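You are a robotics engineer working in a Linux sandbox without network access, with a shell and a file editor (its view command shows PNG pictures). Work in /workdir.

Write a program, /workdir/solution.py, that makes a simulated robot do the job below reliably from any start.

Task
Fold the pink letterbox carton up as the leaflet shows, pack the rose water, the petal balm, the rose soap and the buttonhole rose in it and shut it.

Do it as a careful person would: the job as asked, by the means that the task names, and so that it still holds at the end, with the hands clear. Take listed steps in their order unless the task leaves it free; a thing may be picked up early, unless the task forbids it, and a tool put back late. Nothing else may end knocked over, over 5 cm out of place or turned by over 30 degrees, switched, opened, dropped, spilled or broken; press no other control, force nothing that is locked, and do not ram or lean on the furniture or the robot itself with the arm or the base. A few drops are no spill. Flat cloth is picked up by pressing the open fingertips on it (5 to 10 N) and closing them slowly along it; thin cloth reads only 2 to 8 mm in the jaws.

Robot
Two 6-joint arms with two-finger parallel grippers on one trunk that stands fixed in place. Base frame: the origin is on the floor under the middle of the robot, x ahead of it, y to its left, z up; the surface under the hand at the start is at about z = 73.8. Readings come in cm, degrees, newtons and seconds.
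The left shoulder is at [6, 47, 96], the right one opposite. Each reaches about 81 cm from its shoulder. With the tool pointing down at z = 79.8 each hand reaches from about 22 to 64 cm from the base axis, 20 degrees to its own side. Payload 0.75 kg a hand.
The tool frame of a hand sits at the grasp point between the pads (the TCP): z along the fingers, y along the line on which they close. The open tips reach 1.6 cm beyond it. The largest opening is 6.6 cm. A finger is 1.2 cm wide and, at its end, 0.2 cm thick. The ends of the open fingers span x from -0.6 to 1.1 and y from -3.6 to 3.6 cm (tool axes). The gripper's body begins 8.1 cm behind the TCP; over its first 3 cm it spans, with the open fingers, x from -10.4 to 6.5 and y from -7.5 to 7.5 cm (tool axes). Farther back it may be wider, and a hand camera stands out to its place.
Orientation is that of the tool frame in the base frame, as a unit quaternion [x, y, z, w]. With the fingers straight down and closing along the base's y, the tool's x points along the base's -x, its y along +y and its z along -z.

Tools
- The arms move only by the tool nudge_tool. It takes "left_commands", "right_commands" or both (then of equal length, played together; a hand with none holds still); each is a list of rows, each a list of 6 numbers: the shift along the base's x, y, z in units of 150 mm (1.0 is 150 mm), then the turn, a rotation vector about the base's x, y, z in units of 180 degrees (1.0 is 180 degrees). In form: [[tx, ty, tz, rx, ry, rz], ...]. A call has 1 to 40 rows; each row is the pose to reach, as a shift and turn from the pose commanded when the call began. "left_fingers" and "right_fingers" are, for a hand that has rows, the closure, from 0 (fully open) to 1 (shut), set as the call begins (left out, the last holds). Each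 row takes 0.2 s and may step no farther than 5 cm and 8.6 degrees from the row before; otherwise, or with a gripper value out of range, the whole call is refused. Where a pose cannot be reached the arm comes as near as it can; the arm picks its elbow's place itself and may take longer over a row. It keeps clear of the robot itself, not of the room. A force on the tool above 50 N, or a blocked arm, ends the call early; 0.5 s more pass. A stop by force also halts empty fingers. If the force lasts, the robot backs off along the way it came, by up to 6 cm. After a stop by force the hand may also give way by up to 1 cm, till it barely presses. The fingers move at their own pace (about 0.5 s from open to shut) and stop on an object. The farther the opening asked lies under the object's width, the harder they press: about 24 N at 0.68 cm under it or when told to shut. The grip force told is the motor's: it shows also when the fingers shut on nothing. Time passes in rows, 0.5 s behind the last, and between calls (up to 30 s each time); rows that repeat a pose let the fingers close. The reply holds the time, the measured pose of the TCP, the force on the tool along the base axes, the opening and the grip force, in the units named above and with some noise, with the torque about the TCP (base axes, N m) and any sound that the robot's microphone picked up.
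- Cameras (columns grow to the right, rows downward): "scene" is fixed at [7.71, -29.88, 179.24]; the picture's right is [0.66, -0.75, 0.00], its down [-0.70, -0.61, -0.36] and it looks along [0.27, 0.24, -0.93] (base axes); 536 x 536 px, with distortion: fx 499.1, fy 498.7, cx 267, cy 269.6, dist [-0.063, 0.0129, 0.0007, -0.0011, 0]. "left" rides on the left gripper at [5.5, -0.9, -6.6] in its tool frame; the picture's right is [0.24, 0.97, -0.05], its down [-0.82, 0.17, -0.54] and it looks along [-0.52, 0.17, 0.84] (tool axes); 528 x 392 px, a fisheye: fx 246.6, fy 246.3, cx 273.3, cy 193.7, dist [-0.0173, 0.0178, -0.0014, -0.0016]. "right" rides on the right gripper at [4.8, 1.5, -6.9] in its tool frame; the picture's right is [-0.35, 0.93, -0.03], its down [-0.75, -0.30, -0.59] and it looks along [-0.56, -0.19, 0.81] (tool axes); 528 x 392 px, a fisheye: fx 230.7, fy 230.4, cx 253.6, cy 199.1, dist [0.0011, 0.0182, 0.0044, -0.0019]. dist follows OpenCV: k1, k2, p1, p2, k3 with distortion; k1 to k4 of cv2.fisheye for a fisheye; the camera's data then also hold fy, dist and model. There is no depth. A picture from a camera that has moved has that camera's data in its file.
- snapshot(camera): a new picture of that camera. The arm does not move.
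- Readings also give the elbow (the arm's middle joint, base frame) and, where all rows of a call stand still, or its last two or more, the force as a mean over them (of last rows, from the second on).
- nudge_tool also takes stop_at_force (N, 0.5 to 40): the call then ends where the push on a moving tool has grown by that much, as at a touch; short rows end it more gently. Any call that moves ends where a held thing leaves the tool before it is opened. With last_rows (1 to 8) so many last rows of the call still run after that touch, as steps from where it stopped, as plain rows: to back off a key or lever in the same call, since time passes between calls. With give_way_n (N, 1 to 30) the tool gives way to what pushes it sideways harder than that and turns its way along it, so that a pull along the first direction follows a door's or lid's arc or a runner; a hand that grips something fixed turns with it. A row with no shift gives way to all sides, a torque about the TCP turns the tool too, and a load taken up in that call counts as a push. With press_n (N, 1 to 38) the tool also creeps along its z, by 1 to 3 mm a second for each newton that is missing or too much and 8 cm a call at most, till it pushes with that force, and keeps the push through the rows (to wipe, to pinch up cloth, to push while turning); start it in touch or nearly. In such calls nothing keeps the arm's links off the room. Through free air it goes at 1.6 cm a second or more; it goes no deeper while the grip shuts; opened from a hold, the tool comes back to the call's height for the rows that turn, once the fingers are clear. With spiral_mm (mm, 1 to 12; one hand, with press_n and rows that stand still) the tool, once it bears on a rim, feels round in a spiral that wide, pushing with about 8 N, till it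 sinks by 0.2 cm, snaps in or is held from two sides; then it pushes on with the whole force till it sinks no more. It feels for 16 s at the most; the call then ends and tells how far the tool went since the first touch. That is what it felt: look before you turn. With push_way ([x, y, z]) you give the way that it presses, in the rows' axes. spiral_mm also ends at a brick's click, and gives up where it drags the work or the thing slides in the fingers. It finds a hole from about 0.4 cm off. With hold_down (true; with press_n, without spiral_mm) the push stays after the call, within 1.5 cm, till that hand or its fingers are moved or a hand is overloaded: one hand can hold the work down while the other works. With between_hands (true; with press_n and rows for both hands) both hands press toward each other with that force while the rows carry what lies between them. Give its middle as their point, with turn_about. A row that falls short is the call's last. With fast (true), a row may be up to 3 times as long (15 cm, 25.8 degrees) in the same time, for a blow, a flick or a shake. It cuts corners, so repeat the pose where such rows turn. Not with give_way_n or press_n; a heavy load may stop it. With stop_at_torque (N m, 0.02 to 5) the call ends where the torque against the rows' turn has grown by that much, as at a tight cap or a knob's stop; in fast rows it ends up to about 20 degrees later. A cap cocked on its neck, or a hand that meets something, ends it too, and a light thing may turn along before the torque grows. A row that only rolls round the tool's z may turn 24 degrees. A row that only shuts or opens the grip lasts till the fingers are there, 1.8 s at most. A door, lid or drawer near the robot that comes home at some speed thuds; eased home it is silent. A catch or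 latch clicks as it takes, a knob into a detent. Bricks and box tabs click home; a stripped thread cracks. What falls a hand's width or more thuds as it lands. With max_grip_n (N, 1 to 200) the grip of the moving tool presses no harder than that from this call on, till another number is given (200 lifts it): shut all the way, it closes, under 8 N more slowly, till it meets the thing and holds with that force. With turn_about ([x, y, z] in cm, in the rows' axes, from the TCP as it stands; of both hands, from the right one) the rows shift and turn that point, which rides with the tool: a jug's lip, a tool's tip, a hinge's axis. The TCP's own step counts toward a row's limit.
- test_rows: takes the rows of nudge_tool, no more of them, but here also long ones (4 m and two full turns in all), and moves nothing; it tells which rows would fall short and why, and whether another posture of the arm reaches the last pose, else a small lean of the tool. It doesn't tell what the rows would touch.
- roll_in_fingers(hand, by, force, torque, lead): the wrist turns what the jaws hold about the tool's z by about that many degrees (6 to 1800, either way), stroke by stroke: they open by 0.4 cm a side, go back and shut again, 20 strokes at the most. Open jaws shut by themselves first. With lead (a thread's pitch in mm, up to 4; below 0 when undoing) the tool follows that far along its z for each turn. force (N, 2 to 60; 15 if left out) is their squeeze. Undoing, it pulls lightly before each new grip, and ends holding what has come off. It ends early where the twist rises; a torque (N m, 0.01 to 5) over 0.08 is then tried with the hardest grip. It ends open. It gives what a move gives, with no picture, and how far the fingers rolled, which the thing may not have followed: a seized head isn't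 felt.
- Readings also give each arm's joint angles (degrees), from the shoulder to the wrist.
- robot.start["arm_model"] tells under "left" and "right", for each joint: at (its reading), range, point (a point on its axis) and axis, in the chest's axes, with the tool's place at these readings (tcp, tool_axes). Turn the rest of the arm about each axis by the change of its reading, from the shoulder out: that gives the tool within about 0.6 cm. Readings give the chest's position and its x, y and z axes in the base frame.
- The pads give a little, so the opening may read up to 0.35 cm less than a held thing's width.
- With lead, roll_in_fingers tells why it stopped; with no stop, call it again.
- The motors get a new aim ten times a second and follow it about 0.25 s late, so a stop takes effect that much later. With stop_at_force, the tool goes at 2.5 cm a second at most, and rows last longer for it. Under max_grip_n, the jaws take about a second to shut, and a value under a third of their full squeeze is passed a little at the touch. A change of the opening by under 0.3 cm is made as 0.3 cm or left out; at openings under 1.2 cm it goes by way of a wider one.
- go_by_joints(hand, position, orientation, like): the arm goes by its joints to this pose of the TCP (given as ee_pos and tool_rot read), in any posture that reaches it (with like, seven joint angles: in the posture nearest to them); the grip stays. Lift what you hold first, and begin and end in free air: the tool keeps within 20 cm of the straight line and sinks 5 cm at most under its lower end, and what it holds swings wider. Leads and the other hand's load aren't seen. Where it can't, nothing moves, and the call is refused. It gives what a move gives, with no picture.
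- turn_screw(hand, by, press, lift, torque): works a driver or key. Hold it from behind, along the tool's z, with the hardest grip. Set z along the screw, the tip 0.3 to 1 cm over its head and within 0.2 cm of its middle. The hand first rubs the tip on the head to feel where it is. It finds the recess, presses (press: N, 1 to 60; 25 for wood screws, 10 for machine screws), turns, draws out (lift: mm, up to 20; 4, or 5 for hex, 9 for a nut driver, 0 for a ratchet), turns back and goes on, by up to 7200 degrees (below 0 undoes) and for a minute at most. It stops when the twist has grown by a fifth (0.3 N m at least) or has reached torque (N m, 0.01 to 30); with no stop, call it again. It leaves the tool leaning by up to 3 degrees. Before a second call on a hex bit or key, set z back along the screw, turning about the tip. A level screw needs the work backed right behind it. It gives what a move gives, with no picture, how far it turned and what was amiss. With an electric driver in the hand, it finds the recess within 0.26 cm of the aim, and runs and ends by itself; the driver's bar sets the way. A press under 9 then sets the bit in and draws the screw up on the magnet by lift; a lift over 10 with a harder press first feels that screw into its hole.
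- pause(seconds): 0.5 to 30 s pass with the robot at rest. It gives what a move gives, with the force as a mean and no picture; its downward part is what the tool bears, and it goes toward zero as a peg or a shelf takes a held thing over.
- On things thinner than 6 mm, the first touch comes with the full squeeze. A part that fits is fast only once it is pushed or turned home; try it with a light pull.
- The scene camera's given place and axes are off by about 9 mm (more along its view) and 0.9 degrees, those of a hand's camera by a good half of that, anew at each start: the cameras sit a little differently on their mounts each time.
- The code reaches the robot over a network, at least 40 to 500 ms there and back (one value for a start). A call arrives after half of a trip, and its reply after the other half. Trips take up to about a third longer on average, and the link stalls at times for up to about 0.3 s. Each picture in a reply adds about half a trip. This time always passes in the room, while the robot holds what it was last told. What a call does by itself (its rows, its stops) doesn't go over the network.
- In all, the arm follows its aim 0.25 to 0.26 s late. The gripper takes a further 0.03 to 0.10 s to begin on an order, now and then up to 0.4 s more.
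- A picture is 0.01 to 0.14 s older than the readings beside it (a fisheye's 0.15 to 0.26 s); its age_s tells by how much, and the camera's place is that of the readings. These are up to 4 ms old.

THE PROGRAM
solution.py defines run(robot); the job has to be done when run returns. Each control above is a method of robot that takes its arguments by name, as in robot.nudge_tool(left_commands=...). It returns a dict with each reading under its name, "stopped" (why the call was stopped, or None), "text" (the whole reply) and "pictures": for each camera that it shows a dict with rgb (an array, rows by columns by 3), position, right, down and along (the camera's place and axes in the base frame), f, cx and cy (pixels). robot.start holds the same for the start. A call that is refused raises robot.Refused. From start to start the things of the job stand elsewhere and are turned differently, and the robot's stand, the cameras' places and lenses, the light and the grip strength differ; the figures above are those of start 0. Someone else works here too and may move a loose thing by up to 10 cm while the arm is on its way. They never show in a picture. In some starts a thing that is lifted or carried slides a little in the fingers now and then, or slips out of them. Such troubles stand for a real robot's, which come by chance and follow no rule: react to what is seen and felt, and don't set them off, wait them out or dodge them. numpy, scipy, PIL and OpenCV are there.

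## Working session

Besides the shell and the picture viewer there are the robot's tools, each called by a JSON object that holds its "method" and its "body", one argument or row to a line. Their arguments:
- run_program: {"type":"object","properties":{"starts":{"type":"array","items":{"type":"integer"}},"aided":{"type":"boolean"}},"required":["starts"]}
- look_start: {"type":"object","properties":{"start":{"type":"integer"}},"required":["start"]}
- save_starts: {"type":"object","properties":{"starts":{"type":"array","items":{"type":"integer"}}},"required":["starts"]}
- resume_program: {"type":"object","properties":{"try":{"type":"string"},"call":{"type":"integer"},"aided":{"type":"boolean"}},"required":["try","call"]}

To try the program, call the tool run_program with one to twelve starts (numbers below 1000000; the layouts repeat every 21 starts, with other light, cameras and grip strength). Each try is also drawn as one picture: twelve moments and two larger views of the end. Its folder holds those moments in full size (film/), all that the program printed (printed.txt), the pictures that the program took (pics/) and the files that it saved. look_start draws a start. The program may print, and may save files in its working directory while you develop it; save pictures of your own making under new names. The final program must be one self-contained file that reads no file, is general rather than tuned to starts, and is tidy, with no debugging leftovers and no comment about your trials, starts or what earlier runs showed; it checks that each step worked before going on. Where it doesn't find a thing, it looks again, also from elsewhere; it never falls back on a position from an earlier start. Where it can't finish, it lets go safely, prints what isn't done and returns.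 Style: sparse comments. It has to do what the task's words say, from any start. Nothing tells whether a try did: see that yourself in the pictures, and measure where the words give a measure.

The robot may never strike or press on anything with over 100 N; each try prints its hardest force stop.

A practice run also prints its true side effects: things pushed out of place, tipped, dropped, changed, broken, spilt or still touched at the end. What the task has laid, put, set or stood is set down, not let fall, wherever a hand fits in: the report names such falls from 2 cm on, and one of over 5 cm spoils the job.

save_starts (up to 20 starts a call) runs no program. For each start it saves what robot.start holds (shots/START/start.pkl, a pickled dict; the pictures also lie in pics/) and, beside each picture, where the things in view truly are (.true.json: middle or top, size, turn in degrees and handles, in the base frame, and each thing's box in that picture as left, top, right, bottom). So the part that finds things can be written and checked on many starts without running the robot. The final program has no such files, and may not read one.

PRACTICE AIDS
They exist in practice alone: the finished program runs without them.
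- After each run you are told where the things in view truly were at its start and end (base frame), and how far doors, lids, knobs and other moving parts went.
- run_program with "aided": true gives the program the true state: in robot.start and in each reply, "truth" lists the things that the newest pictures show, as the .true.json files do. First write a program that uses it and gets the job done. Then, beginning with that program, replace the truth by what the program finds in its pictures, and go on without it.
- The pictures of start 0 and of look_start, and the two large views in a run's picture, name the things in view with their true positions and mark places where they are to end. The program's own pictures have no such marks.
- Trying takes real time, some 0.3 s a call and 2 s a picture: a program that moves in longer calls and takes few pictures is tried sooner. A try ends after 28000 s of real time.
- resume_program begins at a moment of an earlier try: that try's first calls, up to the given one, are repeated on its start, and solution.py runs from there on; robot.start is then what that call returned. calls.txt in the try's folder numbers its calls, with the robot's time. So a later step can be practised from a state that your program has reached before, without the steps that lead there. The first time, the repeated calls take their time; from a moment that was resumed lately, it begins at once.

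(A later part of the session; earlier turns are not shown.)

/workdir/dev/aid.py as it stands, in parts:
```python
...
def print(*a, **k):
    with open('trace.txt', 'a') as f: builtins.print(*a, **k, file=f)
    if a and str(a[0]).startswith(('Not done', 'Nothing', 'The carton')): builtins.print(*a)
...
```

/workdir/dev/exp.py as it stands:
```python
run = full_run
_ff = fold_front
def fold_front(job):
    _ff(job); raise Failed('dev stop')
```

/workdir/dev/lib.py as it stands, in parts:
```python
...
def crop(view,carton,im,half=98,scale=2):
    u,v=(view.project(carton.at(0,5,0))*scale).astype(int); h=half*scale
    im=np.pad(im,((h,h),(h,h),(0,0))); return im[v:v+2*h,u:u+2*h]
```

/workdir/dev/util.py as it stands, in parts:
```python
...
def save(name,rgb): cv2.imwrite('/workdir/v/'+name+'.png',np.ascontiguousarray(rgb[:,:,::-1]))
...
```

```bash
cd /workdir && cat src/g_gifts.py src/g_grips.py
```

```text
# ---------------------------------------------------------------- finding the gifts

# name: length, width, height, grip force
GIFTS = {'rose water': (7.2, 3.2, 2.6, 12), 'petal balm': (5.0, 5.0, 2.4, 12), 'rose soap': (5.6, 3.6, 2.2, 10),
         'buttonhole rose': (11.6, 0.8, 4.0, 6)}
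WATER, BALM, SOAP, ROSE = GIFTS
ON_RIM = 'petal balm on its rim'

CELL, PATCH = 0.3, 30
TINTS = {'pale': (-0.3, 0.7, 0.6), 'red': (1, -1, 0), 'green': (-0.7, 1, -0.3), 'blue': (-1, 0, 1), 'light': (1, 0, 0)}


def gift_marks(name, along, size):
    """What a gift looks like from above: a tint, where it is strong, where it is weak, and by about how much."""
    x, y = np.meshgrid(*[np.float32(CELL / size * np.arange(-PATCH, PATCH + 1))] * 2)
    u, v = x * float(cos(along)) + y * float(sin(along)), y * float(cos(along)) - x * float(sin(along))

    def box(length, width, middle=0.0):
        return np.clip(0.5 + np.minimum(length / 2 - abs(u - middle), width / 2 - abs(v)) / CELL, 0, 1)

    def disc(radius):
        return np.clip(0.5 + (radius - np.hypot(u, v)) / CELL, 0, 1)

    if name == WATER:
        label, rim, near = box(4.2, 2.4), box(5.8, 3.6) - box(4.6, 2.6), box(7.4, 5.2)
        return [('blue', rim, label, 0.2), ('blue', rim, box(11, 9) - near, 0.8), ('blue', near, box(11, 9) - near, 0.5),
                *[('light', label * half, rim * half, 0.45) for s in (1, -1) for half in (s * u > 1.6, s * v > 0.6)]]
    if name == SOAP:
        band, round_it = box(2.2, 3.4), box(8, 6) - box(6, 4)
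        return [('red', band, round_it, 0.5), *[mark for s in (1, -1) for end in [box(1.5, 3.3, 2 * s)]
                                                for mark in (('red', band, end, 0.7), ('pale', end, round_it * (s * u > 1), 0.3))]]
    if name == ON_RIM:
        return [('pale', box(3.4, 2.2), (box(7, 4.8) - box(5, 3)) * half, 0.3) for s in (1, -1) for half in (s * u > 2.5, s * v > 1.5)]
    if name == BALM:
        sectors = [x * cos(a) + y * sin(a) > 0.96 * np.hypot(x, y) for a in range(0, 360, 30)]
        return [('pale', (disc(2.4) - disc(1.8)) * sector, (disc(3.2) - disc(2.6)) * sector, 0.3) for sector in sectors]
    return [('red', disc(1.5), disc(3.3) - disc(2.5), 0.8), ('green', box(3, 0.7, 3.7), disc(1.5), 1.3),
            *[('green', box(5.5, 0.6, 5.4), (box(5.5, 3, 5.4) - box(5.5, 1.4, 5.4)) * (s * v > 0), 0.2) for s in (1, -1)]]


@lru_cache
def gift_patterns(name):
    """Directions in which a gift may lie, in several sizes, and for each of its marks the tint and the filters."""
    shapes = [(along, size) for along in range(0, {BALM: 1, ROSE: 360}.get(name, 180), 4) for size in np.linspace(0.88, 1.12, 5 - 2 * (name == ROSE))]
    return [along for along, _ in shapes], [
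        (marks[0][0], np.float32([(strong / strong.sum() - weak / weak.sum()).ravel() / by for _, strong, weak, by in marks]).T)
        for marks in zip(*[gift_marks(name, *shape) for shape in shapes])]


def sightings(view, table, names, corners):
    """Blobs in a top view of the table and how much each is like a gift: likeness, name, middle, direction."""
    xs, ys = (np.arange(low - 11, high + 11, CELL) for low, high in zip(*corners))
    ground = np.stack(np.meshgrid(xs, ys, table), -1)[:, :, 0]
    pixels = view.project(ground + 2.3 * UP)
    top = np.log(sample(cv2.GaussianBlur(view.rgb, (0, 0), 0.6), pixels) + 12)
    tints = {tint: top @ np.float32(mix) for tint, mix in TINTS.items()}
    seen = 1 - cv2.blur(np.float32(sample(robot_mask(view), pixels, 1, True)), (23, 23))
    tints['pale'] = cv2.morphologyEx(tints['pale'], cv2.MORPH_CLOSE, np.ones((3, 3)))
    for name in names:
        main, blur, reach = tints[{WATER: 'blue', SOAP: 'red', ROSE: 'red'}.get(name, 'pale')], 5 if name in (WATER, ROSE) else 3, PATCH + 7
        blobs = (seen * (cv2.GaussianBlur(main, (0, 0), blur) - cv2.GaussianBlur(main, (0, 0), 2 * blur)))[reach:-reach, reach:-reach]
        peaks = np.argwhere((blobs == cv2.dilate(blobs, np.ones((15, 15)))) & (blobs > 0.02))
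        alongs, marks = gift_patterns(name)
        for j, i in sorted(peaks, key=lambda peak: -blobs[tuple(peak)])[:{BALM: 30, ROSE: 6}.get(name, 14)]:
            patches = {tint: sliding_window_view(tints[tint], (2 * PATCH + 1,) * 2)[j:j + 15, i:i + 15].reshape(225, -1) for tint in dict(marks)}
            contrasts = np.array([patches[tint] @ filters for tint, filters in marks]).clip(0.02)
            cell, shape = np.unravel_index(np.log(np.arcsinh(contrasts)).sum(0).argmax(), contrasts.shape[1:])
            at = j + PATCH + cell // 15, i + PATCH + cell % 15
            yield np.exp(np.log(np.tanh(contrasts[:, cell, shape])).mean()) * (seen[at] if name == BALM else 1), name, ground[at], alongs[shape]


def find_gifts(views, table, corners=((16, -78), (86, 78)), lenience=0.0):
    """The middle and the direction of each gift that the pictures show. Those that could pass for another are settled first."""
    seen, found = [sighting for view in views for sighting in sightings(view, table, GIFTS, corners)], {}
    for name, least in ((WATER, 0.6), (ROSE, 0.6), (SOAP, 0.75 - lenience), (BALM, 0.85 - lenience)):
        likeness, _, at, along = max((s for s in seen if s[1] == name), key=lambda s: s[0], default=[0] * 4)
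        if likeness > least:
            found[name] = at + 3.2 * (name == ROSE) * vec(cos(along), sin(along), 0), along
            seen = [s for s in seen if np.linalg.norm(s[2] - at) > 3]
    return found


def find_table(views, table, things):
    """The table's two ends and its near edge, each as outward normal and distance: the first long edges beyond the things on it."""
    ground = np.stack(np.meshgrid(np.arange(12, 72, 0.5), np.arange(-95, 95, 0.5), table, indexing='ij'), -1)[:, :, 0]
    points, slopes = [], []
    for view in views:
        pixels = view.project(ground)
        top = cv2.GaussianBlur(np.log(sample(view.rgb, pixels) + 12), (0, 0), 1)
        seen = cv2.dilate(sample(robot_mask(view), pixels, 1, True), np.ones((5, 5))) == 0
        points.append(ground[seen, :2])
        slopes.append(np.stack(np.gradient(top - 0.6 * top.mean(2, keepdims=True), axis=(0, 1)), -1)[seen])
    points, slopes = np.vstack(points), np.vstack(slopes)

    def edge(direction, among):
        out, along = rot(UP, direction)[:2, :2].T
        steps = np.linalg.norm(slopes[among] @ out, axis=1) - 2 * np.linalg.norm(slopes[among] @ along, axis=1)
        first = (things @ out).max() + 2
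        lines = np.int32(points[among] @ out - first + 1).clip(0)
        strength = (np.bincount(lines, steps.clip(0, 0.02), 2) / (np.bincount(lines, minlength=2) + 100))[1:]
        return strength.max(), out, first + np.argmax(strength >= 0.6 * strength.max())

    def rim(yaw):
        ends = [edge(yaw + a, points[:, 0] > 28) for a in (90, -90)]
        return ends + [edge(yaw + 180, np.all([points @ out < far for _, out, far in ends], axis=0))]

    return [side[1:] for side in max(map(rim, range(-24, 25)), key=lambda sides: sum(side[0] for side in sides))]


def bare_table(views, table, known):
    """Function that tells how much of some discs is seen to have the colour that the table has at the known points."""
    def colours(view, points):
        tone = np.log(sample(view.rgb, view.project(np.column_stack([points, np.full(len(points), table)]))[None])[0] + 12)
        return tone - 0.8 * tone.mean(1, keepdims=True)

    def share(discs, radius):
        points = (discs[:, None] + radius * np.array([(0, 0)] + [(cos(a), sin(a)) for a in range(0, 360, 45)])).reshape(-1, 2)
        return max([(np.linalg.norm(colours(view, points) - wood, axis=1) < 0.15).mean() for view, wood in woods], default=0)

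    seen = [(view, known[sample(robot_mask(view), view.project(np.column_stack([known, np.full(len(known), table)]))[None], 1, True)[0] == 0])
            for view in views]
    woods = [(view, np.median(colours(view, points), axis=0)) for view, points in seen if len(points) > 5]
    return share


# ---------------------------------------------------------------- planning how the gifts are taken and laid

EASY = 90


def arrangements():
    """Ways to lay the gifts out in the carton: for each its X, Y and the direction of its length."""
    for y in (1, -1):
        for x in (1, -1):
            yield {WATER: (5.4 * x, 0.2 - 1.6 * y, 90), SOAP: (-5.2 * x, 0.2 - 2.6 * y, 90), BALM: (0.5 * x, 0.2 - 2.0 * y, 0),
                   ROSE: (-0.6 * x, 0.2 + 3.8 * y, 90 - 90 * x)}


@lru_cache
def gripper_points(opening):
    """Points on the outside of the fingers, the gripper's body and its camera, in the tool frame."""
    fingers = [(0.27 + x * (0.5 + 0.12 * up), y * (opening / 2 + 0.2 + 0.36 * up), 1.6 - up)
               for up in (0, 2, 4, 5, 6, 8) for x in (-1, 1) for y in (-1, 1)]
    return np.array(fingers + [(0, 7.5, -8.1), (0, -7.5, -8.1), (-10.4, 0, -9), (7.5, 2.5, -6), (7.5, -2.5, -6)])


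def strain(hand, p, R):
    """How far a pose lies beyond what the arm does with ease."""
    q = joints(hand, p, R)
    body = p + gripper_points(6)[-5:] @ R.T
    platform = np.minimum(21.5 - body[:, 0], 87 - body[:, 2]).max()
    return (max(0, stretch(hand, p, R) - 57.5) + max(0, 19 - stretch(hand, p, R)) + max(0, platform)
            + 0.2 * (max(0, 16 - q[4]) + max(0, q[4] - 120) + max(0, abs(q[5]) - 165)))


def gripping(name, lying, R):
    """Pose of the tool that holds a gift lying at a (middle, direction). A leaning hand takes the rose farther from its blossom."""
    middle, along = lying[0], vec(cos(lying[1]), sin(lying[1]), 0)
    if name == ROSE:
        return tip_at(middle + (0.4 + 1.6 * abs(R[:, 2] @ along)) * along + (1.9 + 0.6 * abs(R[2, 1])) * UP + 1.1 * R[:, 2], R)[:2]
    return tip_at(middle + 1.3 * UP + (0.65 - 1.6 * abs(R[2, 1])) * R[:, 2], R)[:2]


def footprint(name, middle, along):
    """A gift as a row of discs: their middles and their radius."""
    length, width = GIFTS[name][:2]
    radius = max(width, 4.4 * (name == ROSE)) / 2
    return middle[:2] + np.linspace(radius - length / 2, length / 2 - radius, 5)[:, None] * [cos(along), sin(along)], radius


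def peering(p, R):
    """Pose over a grip from which the hand's camera looks steeply down on it."""
    steeper = R @ rot(Y, max(0, -np.degrees(np.arcsin(R[2, 0])) - 28))
    shift = 3.5 * UP - 3.5 * R[:, 2] * (R[2, 0] > -0.2) + 20 * (steeper - R)[:, 2] * [1, 1, 0]
    camera = steeper @ vec(5.2, 0, -6.7) + shift
    return p + shift + UP * max(0, 1.25 * np.linalg.norm(camera[:2]) - camera[2]), steeper


def plan_grip(job, name, goal, dragged=False):
    """The cheapest way to take a gift to a (middle, direction): cost, hand and the tool axes for taking and for laying.
    A gift that is only dragged may be held askew."""
    lying, best = job.gifts[name], (np.inf,)
    others = np.vstack([(0, 0)] + [footprint(other, *place)[0] for other, place in job.gifts.items() if other != name])

    def effort(hand, place, R, opening):
        p = gripping(name, place, R)[0]
        points = np.vstack([p + gripper_points(opening) @ R.T, place[0]])
        x, y, z = job.carton.local(points).T
        beyond = np.maximum(abs(x) - 9.6, abs(y - 0.2) - 7.1)
        if beyond[-1] > 0:
            beyond = np.maximum(np.minimum(11 - abs(x), 20 - abs(y - 11)), 2.8 - np.linalg.norm(points[:, None, :2] - others, axis=2).min(1))
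        rubs = max(0, np.minimum(6 - z, beyond)[:-1].max())
        failures = sum(np.trace(R.T @ tried) > 2.95 for *who, tried in job.failed_grips if who == [name, hand])
        strains = max(strain(hand, *pose) for pose in ((p, R), (p + 5 * UP, R), peering(p, R)))
        return 100 * (rubs + strains) + 15 * failures + abs(joints(hand, p, R)[5]) / 30

    rolls = {BALM: 0, ROSE: 30}.get(name, 20 * dragged)
    flips = [a for a in range(0, 360, 20) if a % 180 == 0 or dragged and (name == BALM or abs(sin(a)) < 0.7)]
    for hand in HANDS:
        if max(np.linalg.norm((p - shoulder(hand))[:2]) for p in (lying[0], goal[0])) > 76:
            continue
        for cost, pitch, roll, flip in sorted((abs(pitch) + 1.5 * abs(roll) + 60 * abs(sin(flip)) * (name != BALM), pitch, roll, flip)
                                              for pitch in range(-48, 49, 8) for roll in range(-rolls, rolls + 1, 10) for flip in flips):
            if cost >= best[0]:
                break
            held = rot(UP, flip) @ rot(X, roll) @ rot(Y, pitch) @ DOWN
            takes = [rot(UP, lying[1] + a) @ held for a in range(0, 360, 360 if dragged else {BALM: 20, ROSE: 360}.get(name, 180))]
            efforts, lay = [effort(hand, lying, R, OPEN) for R in takes], rot(UP, goal[1]) @ held
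            cost += min(efforts) + effort(hand, goal, lay, GIFTS[name][1] + 1)
            if cost < best[0]:
                best = (cost, hand, takes[np.argmin(efforts)], lay)
    return best
```

```bash
cd /workdir && cat src/d_arms.py src/h_job.py
```

```text
# ---------------------------------------------------------------- the arms

STIFFNESS = vec(147, 265, 300, 75, 117, 40)
TIP = vec(0.27, 0, 1.6)


def tip_at(point, R, side=0.0, push=(0, 0, 0)):
    """Waypoint that puts the fingertips' middle, or a point that far to its side, on a point."""
    return point - R @ (TIP + side * Y), R, vec(*push)


class Arm:
    """One arm: its calibration and the state of the friction compensation. Poses are true poses of the TCP."""

    def __init__(self, hand, reply):
        self.hand = hand
        self.offsets, self.shift, self.mount = np.zeros(6), np.zeros(3), np.zeros(6)
        self.band = vec(0.16, 1.25, 0.45, 0.15, 0.25, 0.35)
        self.sag = vec(0, 1.45, 0.4, 0, 0, 0)
        self.force, self.grips = np.zeros(3), False
        self.going, self.bias = np.zeros(6), np.zeros(6)
        self.read(reply)
        self.sent = (self.raw[0], DOWN if np.linalg.norm(turn_of(self.raw[1] @ DOWN.T)) < 5 else self.raw[1])
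        self.aim = self.pose

    def read(self, reply):
        self.raw = vec(*reply[self.hand + '_ee_pos']), Rotation.from_quat(reply[self.hand + '_tool_rot']).as_matrix()
        self.q = joints(self.hand, *self.raw)
        self.opening, self.squeeze = reply[self.hand + '_opening'], reply[self.hand + '_finger_force']
        self.load = reply[self.hand + '_ft_force'][2]

    def halt(self, sent=None):
        """Take note that a move has ended early; after a stop the robot commands what keeps the arm in its place."""
        self.sent = sent or arm_chain(self.hand, self.q - self.sag)[2:]
        self.aim, self.force, self.bias, self.going = self.pose, np.zeros(3), np.zeros(6), np.zeros(6)

    @property
    def pose(self):
        _, _, p, R = arm_chain(self.hand, self.q + self.offsets)
        return p + self.shift, R

    @property
    def lag(self):
        return self.pose[0] - self.aim[0]

    def joints_for(self, pose):
        return joints(self.hand, pose[0] - self.shift, pose[1]) - self.offsets

    def give(self, q, force):
        """How far the joints yield when the fingertips push with a force."""
        at = arm_chain(self.hand, q)[2]
        levers = np.array([arm_chain(self.hand, q + 0.1 * e)[2] - at for e in np.eye(6)]) / np.radians(0.1) / 100
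        return np.degrees(levers @ force / STIFFNESS)

    def command(self, pose, force):
        """The pose to send so that the soft, sticky joints go on to the given one and push there with the force."""
        q = self.joints_for(pose)
        self.going = np.clip(self.going + wrap(q - self.joints_for(self.aim)) / 0.12, -1, 1)
        self.aim, self.force = pose, force
        lead = self.band * self.going - self.sag + self.bias + (self.give(q, force) if force.any() else 0)
        return arm_chain(self.hand, q + lead)[2:]

    def route(self, goal, height):
        """Poses that rise to a height, cross over while the wrist turns within its range, and come down on the goal."""
        self.bias = np.zeros(6)
        ends = [(np.r_[p[:2], max(p[2], height)], R) for p, R in (self.aim, goal[:2])]
        a, b = (self.joints_for(pose) for pose in ends)
        poses = ends[:1]
        for t in np.linspace(0, 1, 2 + int(abs(b - a).max() / 24))[1:-1]:
            p, q = ends[0][0] + (ends[1][0] - ends[0][0]) * t, a + (b - a) * t
            for _ in range(4):
                R = arm_chain(self.hand, q + self.offsets)[3]
                q[:3] = (q[:3] + self.joints_for((p, R))[:3]) / 2
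            poses.append((p, R))
        return poses + [ends[1], goal]

    def tip(self, side=0.0):
        p, R = self.pose
        return p + R @ (TIP + side * Y)

    def true_view(self, view):
        """The hand camera's picture with its calibrated place."""
        (p0, R0), (p, R) = self.raw, self.pose
        return view.moved(p + R @ self.mount[:3] - p0, turn_of(R @ turn(self.mount[3:]) @ R0.T), p0)


class Rig:
    """Moves the arms and takes pictures."""

    def __init__(self, robot):
        self.robot = robot
        self.arms = {hand: Arm(hand, robot.start) for hand in HANDS}
        self.scene, self.heard = None, ''

    def call(self, name, **arguments):
        try:
            reply = getattr(self.robot, name)(**arguments)
        except self.robot.Refused as why:
            raise Missed(f'{name} was refused: {why}') from why
        self.heard += str(reply.get('heard', ''))
        if 'left_ee_pos' in reply:
            for arm in self.arms.values():
                arm.read(reply)
        return reply

    def go(self, hand, pose):
        """Go by the joints, which also makes the commanded pose known again; tells whether the robot would."""
        arm = self.arms[hand]
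        q = arm.joints_for(pose)
        p, R = arm_chain(hand, q)[2:]
        posture = np.insert(q * [-SIDE[hand], 1, 1, -SIDE[hand], 1, -SIDE[hand]], 2, 0)
        try:
            reply = self.call('go_by_joints', hand=hand, position=p.tolist(), orientation=Rotation.from_matrix(R).as_quat().tolist(),
                              like=posture.tolist())
        except Missed:
            return False
        arm.halt()
        if not reply['stopped']:
            arm.sent, arm.aim = (p, R), pose
        return not reply['stopped']

    def picture(self, camera):
        return View(self.call('snapshot', camera=camera)['pictures'][camera])

    def view(self, camera):
        """A new picture, with the camera in its calibrated place."""
        view = self.picture(camera)
        if camera in HANDS:
            return self.arms[camera].true_view(view)
        view.p, view.R = self.scene.p, self.scene.R
        return view

    def move(self, paths, step=2.5, rest=0, fingers=None, **options):
        """Take the hands along their waypoints (place, axes and perhaps a push), together; tells why it was stopped, if it was."""
        paths = {hand: path if isinstance(path, list) else [path] for hand, path in paths.items()}
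        wanted = {hand: [] for hand in paths}
        for k in range(max(map(len, paths.values())) + rest):
            legs = {hand: ((*self.arms[hand].aim, self.arms[hand].force), (*path[min(k, len(path) - 1)], np.zeros(3)))
                    for hand, path in paths.items()}
            n = max(1, *(int(np.ceil(max(np.linalg.norm(b[0] - a[0]) / step, np.linalg.norm(turn_of(b[1] @ a[1].T)) / 6,
                                         np.linalg.norm(b[2] - a[2]) / 7))) for a, b in legs.values()))
            for hand, (a, b) in legs.items():
                wanted[hand] += [self.arms[hand].command(between(a, b, t), a[2] + (b[2] - a[2]) * t) for t in np.arange(1, n + 1) / n]
        for hand, closure in (fingers or {}).items():
            options[hand + '_fingers'], self.arms[hand].grips = float(closure), False
        return self.send(wanted, **options)

    def send(self, wanted, **options):
        rows = {hand: [self.arms[hand].sent] for hand in wanted}
        for poses in zip(*wanted.values()):
            legs = {hand: (rows[hand][-1], within_reach(hand, pose)) for hand, pose in zip(wanted, poses)}
            n = max(1, *(int(np.ceil(max(np.linalg.norm(b[0] - a[0]) / 4.8, np.linalg.norm(turn_of(b[1] @ a[1].T)) / 8.2)))
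                         for a, b in legs.values()))
            for hand, (a, b) in legs.items():
                rows[hand] += [between(a, b, (i + 1) / n) for i in range(n)]
        done, total = 0, len(rows[hand]) - 1
        while done < total:
            n = min(40, total - done)
            while any(np.linalg.norm(turn_of(R @ r[done][1].T)) > 100 for r in rows.values() for _, R in r[done:done + n + 1]):
                n -= 1
            for hand, r in rows.items():
                p0, R0 = r[done]
                options[hand + '_commands'] = [np.r_[(p - p0) / 15, turn_of(R @ R0.T) / 180].tolist() for p, R in r[done + 1:done + n + 1]]
            reply = self.call('nudge_tool', **options)
            for hand, r in rows.items():
                self.arms[hand].sent = r[done + n]
            lost = re.search(r'row (\d+) \((\w+) hand\): the held thing left', reply['stopped'] or '')
            if lost and not self.arms[lost[2]].grips:
                return self.resume({hand: r[done + min(int(lost[1]), n):] for hand, r in rows.items()}, **options)
            if reply['stopped']:
                for arm in self.arms.values():
                    arm.halt()
                return reply['stopped']
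            short = re.search(r'\(row (\d+): (.*?); short by ([\d.]+) cm', ' '.join(str(v) for k, v in reply.items() if 'out of reach' in k))
            if short:
                for hand, r in rows.items():
                    a, b = r[done + int(short[1]) - 1], r[done + int(short[1])]
                    missing = float(short[3]) * any(k.startswith(hand + ' hand out') for k in reply)
                    self.arms[hand].halt(between(b, a, min(1, missing / (np.linalg.norm(b[0] - a[0]) + 1e-6))))
                return short[2]
            done += n
        return None

    def resume(self, rest, **options):
        """Go on after a stop that came only because card sprang away from between the jaws."""
        wanted = {hand: rest.get(hand, [arm.sent] * max(map(len, rest.values()))) for hand, arm in self.arms.items()}
        for arm in self.arms.values():
            arm.sent = arm_chain(arm.hand, arm.q - arm.sag)[2:]
        return self.send(wanted, **options)

    def settle(self, *hands, within=0.2, tries=3, most=3.0):
        """Correct the commands until the hands stand where they were aimed; tells whether they do."""
        for attempt in range(tries + 1):
            off = [self.arms[h] for h in hands if np.linalg.norm(self.arms[h].lag) > within]
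            if not off or attempt == tries:
                return not off
            for arm in off:
                error = wrap(arm.joints_for((arm.aim[0], arm.pose[1]) if attempt else arm.aim) - arm.q)
                arm.going = np.where(abs(error) > 0.1, np.sign(error), arm.going)
                arm.bias = np.clip(arm.bias + 0.9 * error, -most, most)
            self.move({arm.hand: arm.aim for arm in off})


def within_reach(hand, pose, reach=REACH):
    p, R = pose
    wrist = p - 19.97 * R[:, 2] - shoulder(hand)
    return p - wrist * max(0.0, 1 - reach / np.linalg.norm(wrist)), R


# ---------------------------------------------------------------- working on the carton

FLAT = Carton((0, 0, 0), 0)


class Hand:
    """An arm at work. Its waypoints (place, axes, push) are given in the carton's frame."""

    def __init__(self, job, name):
        self.job, self.name, self.arm = job, name, job.rig.arms[name]
        self.holds = None

    @property
    def other(self):
        return self.job.hands[HANDS[self.name == HANDS[0]]]

    def here(self, up=0.0, back=0.0, push=(0, 0, 0)):
        p, R = self.arm.aim
        return *self.job.carton.to_local(p + up * UP - back * R[:, 2], R), vec(*push)

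    def move(self, *path, jaws=None, grip=None, other=None, braced=False, **options):
        """Go along the path. The other hand may follow a path of its own, or brace the carton against the pushes."""
        c = self.job.carton
        if braced:
            other = [self.other.here(push=(-push[0], -push[1], self.other.arm.force[2])) for _, _, push in path]
        paths = {hand.name: [(*c.to_base(p, R), c.R @ push) for p, R, push in way] for hand, way in ((self, path), (self.other, other)) if way}
        if jaws is not None:
            options['fingers'] = {self.name: 1 - min(jaws, OPEN) / OPEN}
        if jaws is not None or grip:
            options['max_grip_n'] = grip or 200
        why = self.job.rig.move(paths, **{'step': 1, **options})
        if why:
            raise Missed(why)

    def travel(self, goal, *path, height=9.0, step=2.5, **options):
        c = self.job.carton
        route = self.arm.route(c.to_base(*goal[:2]), c.origin[2] + height)
        self.move(*[self.job.fixed(*pose) for pose in route], *path, step=step, **options)

    def pinch(self, least=0.1, most=0.6, grip=None):
        self.move(self.here(), jaws=0, grip=grip, rest=6 if grip else 3)
        if not least < self.arm.opening < most:
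            raise Missed(f'the jaws shut to {self.arm.opening} cm')
        self.arm.grips = True

    def ease_grip(self, grip):
        """Lessen the squeeze; where the gripper leaves so small a change out, by way of a wider opening."""
        self.move(self.here(), jaws=0, grip=grip, rest=3)
        for _ in range(3):
            if self.arm.squeeze > grip + 3:
                self.move(self.here(), jaws=self.arm.opening + 0.4, rest=2)
                self.move(self.here(), jaws=0, grip=grip + 1, rest=10)

    def let_go(self, jaws, *path, step=1.5):
        self.move(*[self.here()] * 3, *path, jaws=jaws, step=step)

    def hold_down(self, point, R, force=30):
        """Press the carton on the table with the open fingertips."""
        if self.holds == point:
            return
        self.release()
        self.travel(tip_at(point + 2.5 * UP, R), jaws=OPEN)
        self.job.confirm()
        self.holds = point
        self.move(tip_at(point + 0.7 * UP, R), tip_at(point + 0.6 * UP, R, push=-0.5 * force * UP), step=0.7)
        self.move(self.here(push=-np.clip(1.5 * force - self.arm.load, 0.5 * force, 1.2 * force) * UP))

    def hold_front_wall(self, x=0.0):
        if self.holds == 'wall':
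            return
        self.release()
        self.travel(self.job.tip((x, -7.8, 7)), jaws=3.5)
        self.job.confirm()
        self.move(self.job.tip((x, -7.8, 3.4)))
        self.holds = 'wall'
        self.pinch(0.6, 1.2)

    def release(self, jaws=3.0):
        """Stop holding the carton and rise clear of it."""
        if self.holds:
            self.move(self.here(push=3 * UP))
            self.let_go(jaws if self.holds == 'wall' else OPEN, self.here(up=7))
        self.holds = None

    def park(self):
        self.release()
        try:
            if np.linalg.norm(self.arm.aim[0] - parked(self.name)[0]) > 1:
                self.travel(self.job.fixed(*parked(self.name)), height=18, step=4, jaws=OPEN)
        except Missed:
            self.back_off()
            self.job.rig.go(self.name, parked(self.name))

    def back_off(self, wider=OPEN):
        """Let go, get into free air whatever has happened, and make the commanded pose known again."""
        rig, arm, self.holds = self.job.rig, self.arm, None
        p, R = arm.pose
        if p[2] < self.job.carton.origin[2] + 26:
            rig.move({self.name: (p, R)})
            rig.move({self.name: (p, R)}, fingers={self.name: max(0, 1 - (arm.opening + wider) / OPEN)}, max_grip_n=200, rest=3)
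            p = p + 4 * unit(UP - R[:, 2]) + 6 * UP
            rig.move({self.name: [(p - 6 * UP, R), (p, R)]}, step=1.5)
        if not rig.go(self.name, within_reach(self.name, (p + UP, R), 57)):
            rig.go(self.name, parked(self.name))


class Job:
    """What is known about the work, and what its steps share."""

    def __init__(self, rig, carton):
        self.rig, self.carton, self.views = rig, carton, []
        self.gifts, self.taken, self.packed, self.failed_grips = {}, {}, set(), []
        self.near = 1 if cos(carton.yaw) < 0 else -1
        self.hands = {name: Hand(self, name) for name in HANDS}
        self.fore, self.rear = (self.hands[name] for name in HANDS[::self.near])

    def angle(self, *creases):
        return sum(self.carton.angles[name] for name in creases)

    def axes(self, z):
        """Tool axes with the fingers along z and the hand camera on the robot's side."""
        return frame(z, self.near * X)

    def tip(self, point, tilt=0.0, finger=0.0, push=(0, 0, 0)):
        """Waypoint with the fingers tipped toward the lid, for the fingertip that stands that far toward the lid."""
        return tip_at(vec(*point), self.axes(lean(Y, tilt)), -self.near * finger, push)

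    def fixed(self, p, R, push=(0, 0, 0)):
        """Waypoint for a pose and a push in the base frame."""
        return *self.carton.to_local(p, R), vec(*push) @ self.carton.R

    def look(self, *outcomes, moved=2):
        """See where the carton is and how the creases stand that are expected at about these angles."""
        self.views = [self.rig.view(camera) for camera in ('scene', *HANDS)]
        trust = [1] + [0.4 if hand.holds else 1 for hand in self.hands.values()]
        for reach in sorted({moved, 12}):
            carton = track(self.views, trust, self.carton, outcomes or [{}], reach)
            if Sight(self.views[0]).agreement(carton) > 0.4:
                break
        self.carton = carton

    def confirm(self):
        """Make sure that the carton has stayed in its place while a hand was on its way."""
        before, views = self.carton, self.views
        self.look()
        self.views = views
        if self.carton.apart(before) > 1:
            raise Missed('the carton has been moved')

    def look_around(self):
        """Clear the view and see where the carton and the gifts are, if need be from other places."""
        for hand in self.hands.values():
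            hand.release()
        for hand in self.hands.values():
            hand.park()
        self.look()
        *middle, table = self.carton.origin
        self.gifts = find_gifts(self.views, table)
        if self.packed:
            inside = find_gifts(self.views, table, (vec(*middle) - 9, vec(*middle) + 9), lenience=0.25)
            self.gifts |= {name: inside[name] for name in self.packed & set(inside)}
        for hand in self.hands.values():
            for x, y in ((38, 8), (48, 30), (45, 55), (28, 64), (28, 22)):
                if len(self.packed | set(self.gifts)) < len(GIFTS):
                    hand.travel(self.fixed(*parked(hand.name, x, y)), step=4)
                    self.gifts = find_gifts([self.rig.view(hand.name), self.rig.view('scene')], table) | self.gifts
            hand.park()

    def back_off(self, wider=OPEN):
        """Free the hands; one that holds the carton keeps it down till the other is clear."""
        hands = sorted(self.hands.values(), key=lambda hand: bool(hand.holds) + isinstance(hand.holds, tuple))
        if hands[1].holds:
            self.rig.move({hands[1].name: (*hands[1].arm.pose, -15 * UP)})
        for hand in hands:
            hand.back_off(wider)

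    def insist(self, what, act, done, *outcomes, tries=7, moved=2):
        """Attempt a step, ever more firmly, until it is seen to be done."""
        for attempt in range(tries):
            try:
                act(min(attempt, 3))
            except Missed as why:
                print(f'{what}: {why}')
                self.back_off()
            self.look(*outcomes, moved=moved)
            if done():
                return
        raise Failed(f'could not {what}')

    def until(self, what, remaining, act, rounds=10):
        """Deal with the gifts that are seen to remain until there are none; one that keeps failing goes last."""
        failures = []
        for _ in range(rounds):
            names = remaining()
            if not names:
                return
            try:
                for name in sorted(names, key=lambda name: failures.count(name) // 2):
                    act(name)
            except Missed as why:
                print(f'{what}: {why}')
                failures.append(name)
                self.back_off(wider=2)
        raise Failed(f'could not {what}')
```

```bash
cd /workdir && ls runs/107_start4205/pics | grep png | sed -n 25,70p | tr '\n' ' '; sed -n 130,175p runs/107_start4205/calls.txt | tr '\n' ';'; cat build.sh; cat dev/exp_base.py
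```

```text
059_scene.png 060_scene.png 061_left.png 062_right.png 067_right.png 082_scene.png 083_left.png 084_right.png 088_right.png 102_scene.png 103_left.png 104_right.png 106_right.png 114_scene.png 115_left.png 116_right.png 126_right.png 141_scene.png 142_left.png 143_right.png 148_right.png 163_scene.png 164_left.png 165_right.png 168_right.png 181_scene.png 182_left.png 183_right.png 188_scene.png 189_left.png 190_right.png 193_scene.png 194_left.png 195_right.png 227_scene.png 228_left.png 229_right.png 232_scene.png 233_left.png 234_right.png 264_scene.png 265_left.png 266_right.png 269_scene.png 270_left.png 271_right.png 130 363.5 s nudge_tool;131 365.4 s nudge_tool;132 367.7 s nudge_tool;133 368.8 s go_by_joints;134 370.3 s nudge_tool;135 375.9 s nudge_tool;136 380.2 s nudge_tool;137 380.6 s snapshot;138 381.1 s snapshot;139 381.6 s snapshot;140 392.0 s nudge_tool;141 396.1 s nudge_tool;142 396.4 s snapshot;143 398.7 s nudge_tool;144 401.3 s nudge_tool;145 405.4 s nudge_tool;146 407.1 s nudge_tool;147 412.4 s nudge_tool;148 417.0 s nudge_tool;149 421.7 s nudge_tool;150 424.5 s nudge_tool;151 425.5 s nudge_tool;152 426.6 s nudge_tool;153 426.9 s snapshot;154 427.4 s snapshot;155 427.9 s snapshot;156 430.9 s nudge_tool;157 433.8 s nudge_tool;158 438.6 s nudge_tool;159 441.7 s nudge_tool;160 442.0 s snapshot;161 442.5 s snapshot;162 443.0 s snapshot;163 451.4 s nudge_tool;164 455.2 s nudge_tool;165 455.6 s snapshot;166 456.1 s snapshot;167 456.6 s snapshot;168 459.3 s nudge_tool;169 460.6 s nudge_tool;170 461.6 s nudge_tool;171 462.7 s nudge_tool;172 463.7 s nudge_tool;173 464.8 s nudge_tool;174 465.8 s nudge_tool;175 466.9 s nudge_tool;#!/bin/bash
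cd /workdir; cat src/*.py dev/devtail.py dev/aid.py dev/exp.py > solution.py; python3 -m py_compile solution.py
run = full_run
```

```bash
cd /workdir && python3 - <<'E'
from PIL import Image, ImageDraw
d='runs/107_start4205/pics/'
names=['067_right','088_right','106_right','126_right','148_right','168_right']
W=Image.new('RGB',(528*3,392*2+300))
for k,n in enumerate(names):
    im=Image.open(d+n+'.png').convert('RGB'); ImageDraw.Draw(im).text((5,5),n,fill='yellow'); W.paste(im,((k%3)*528,(k//3)*392))
for k,n in enumerate(['060_scene','082_scene','102_scene','114_scene','141_scene','163_scene','181_scene']):
    im=Image.open(d+n+'.png').convert('RGB').crop((420,260,520,400)).resize((215,300),Image.LANCZOS); ImageDraw.Draw(im).text((5,5),n,fill='yellow'); W.paste(im,(k*220,784))
W.save('v/m4205.png')
E
```

```text
(no output)
```

View /workdir/v/m4205.png

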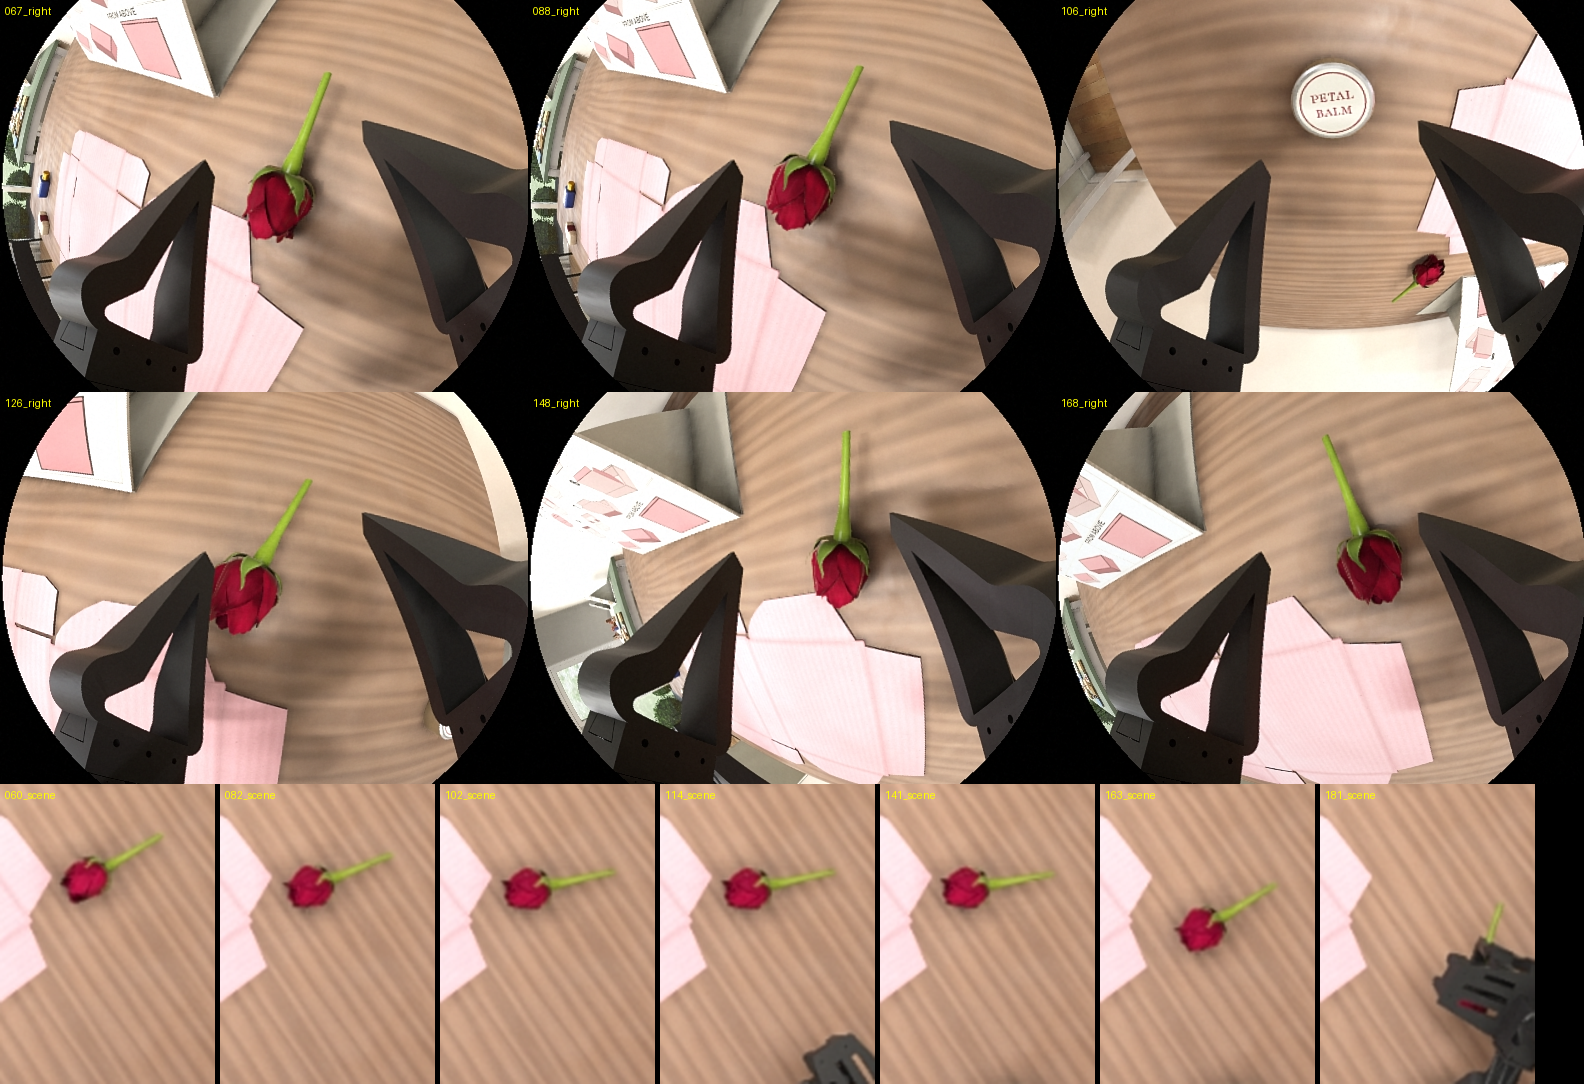

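```bash
cd /workdir && cat > dev/peek.py <<'E'
def run(robot):
    s = robot.start
    print({k: s[k] for k in s if k.startswith('right_') and k.split('_')[1] in ('ee', 'tool', 'ft', 'opening', 'finger')})
    for cam in ('right', 'scene'):
        r = robot.snapshot(camera=cam)
        print([t for t in r.get('truth', []) if 'buttonhole' in str(t)][:1])
E
cp dev/peek.py solution.py
```

```text
(no output)
```

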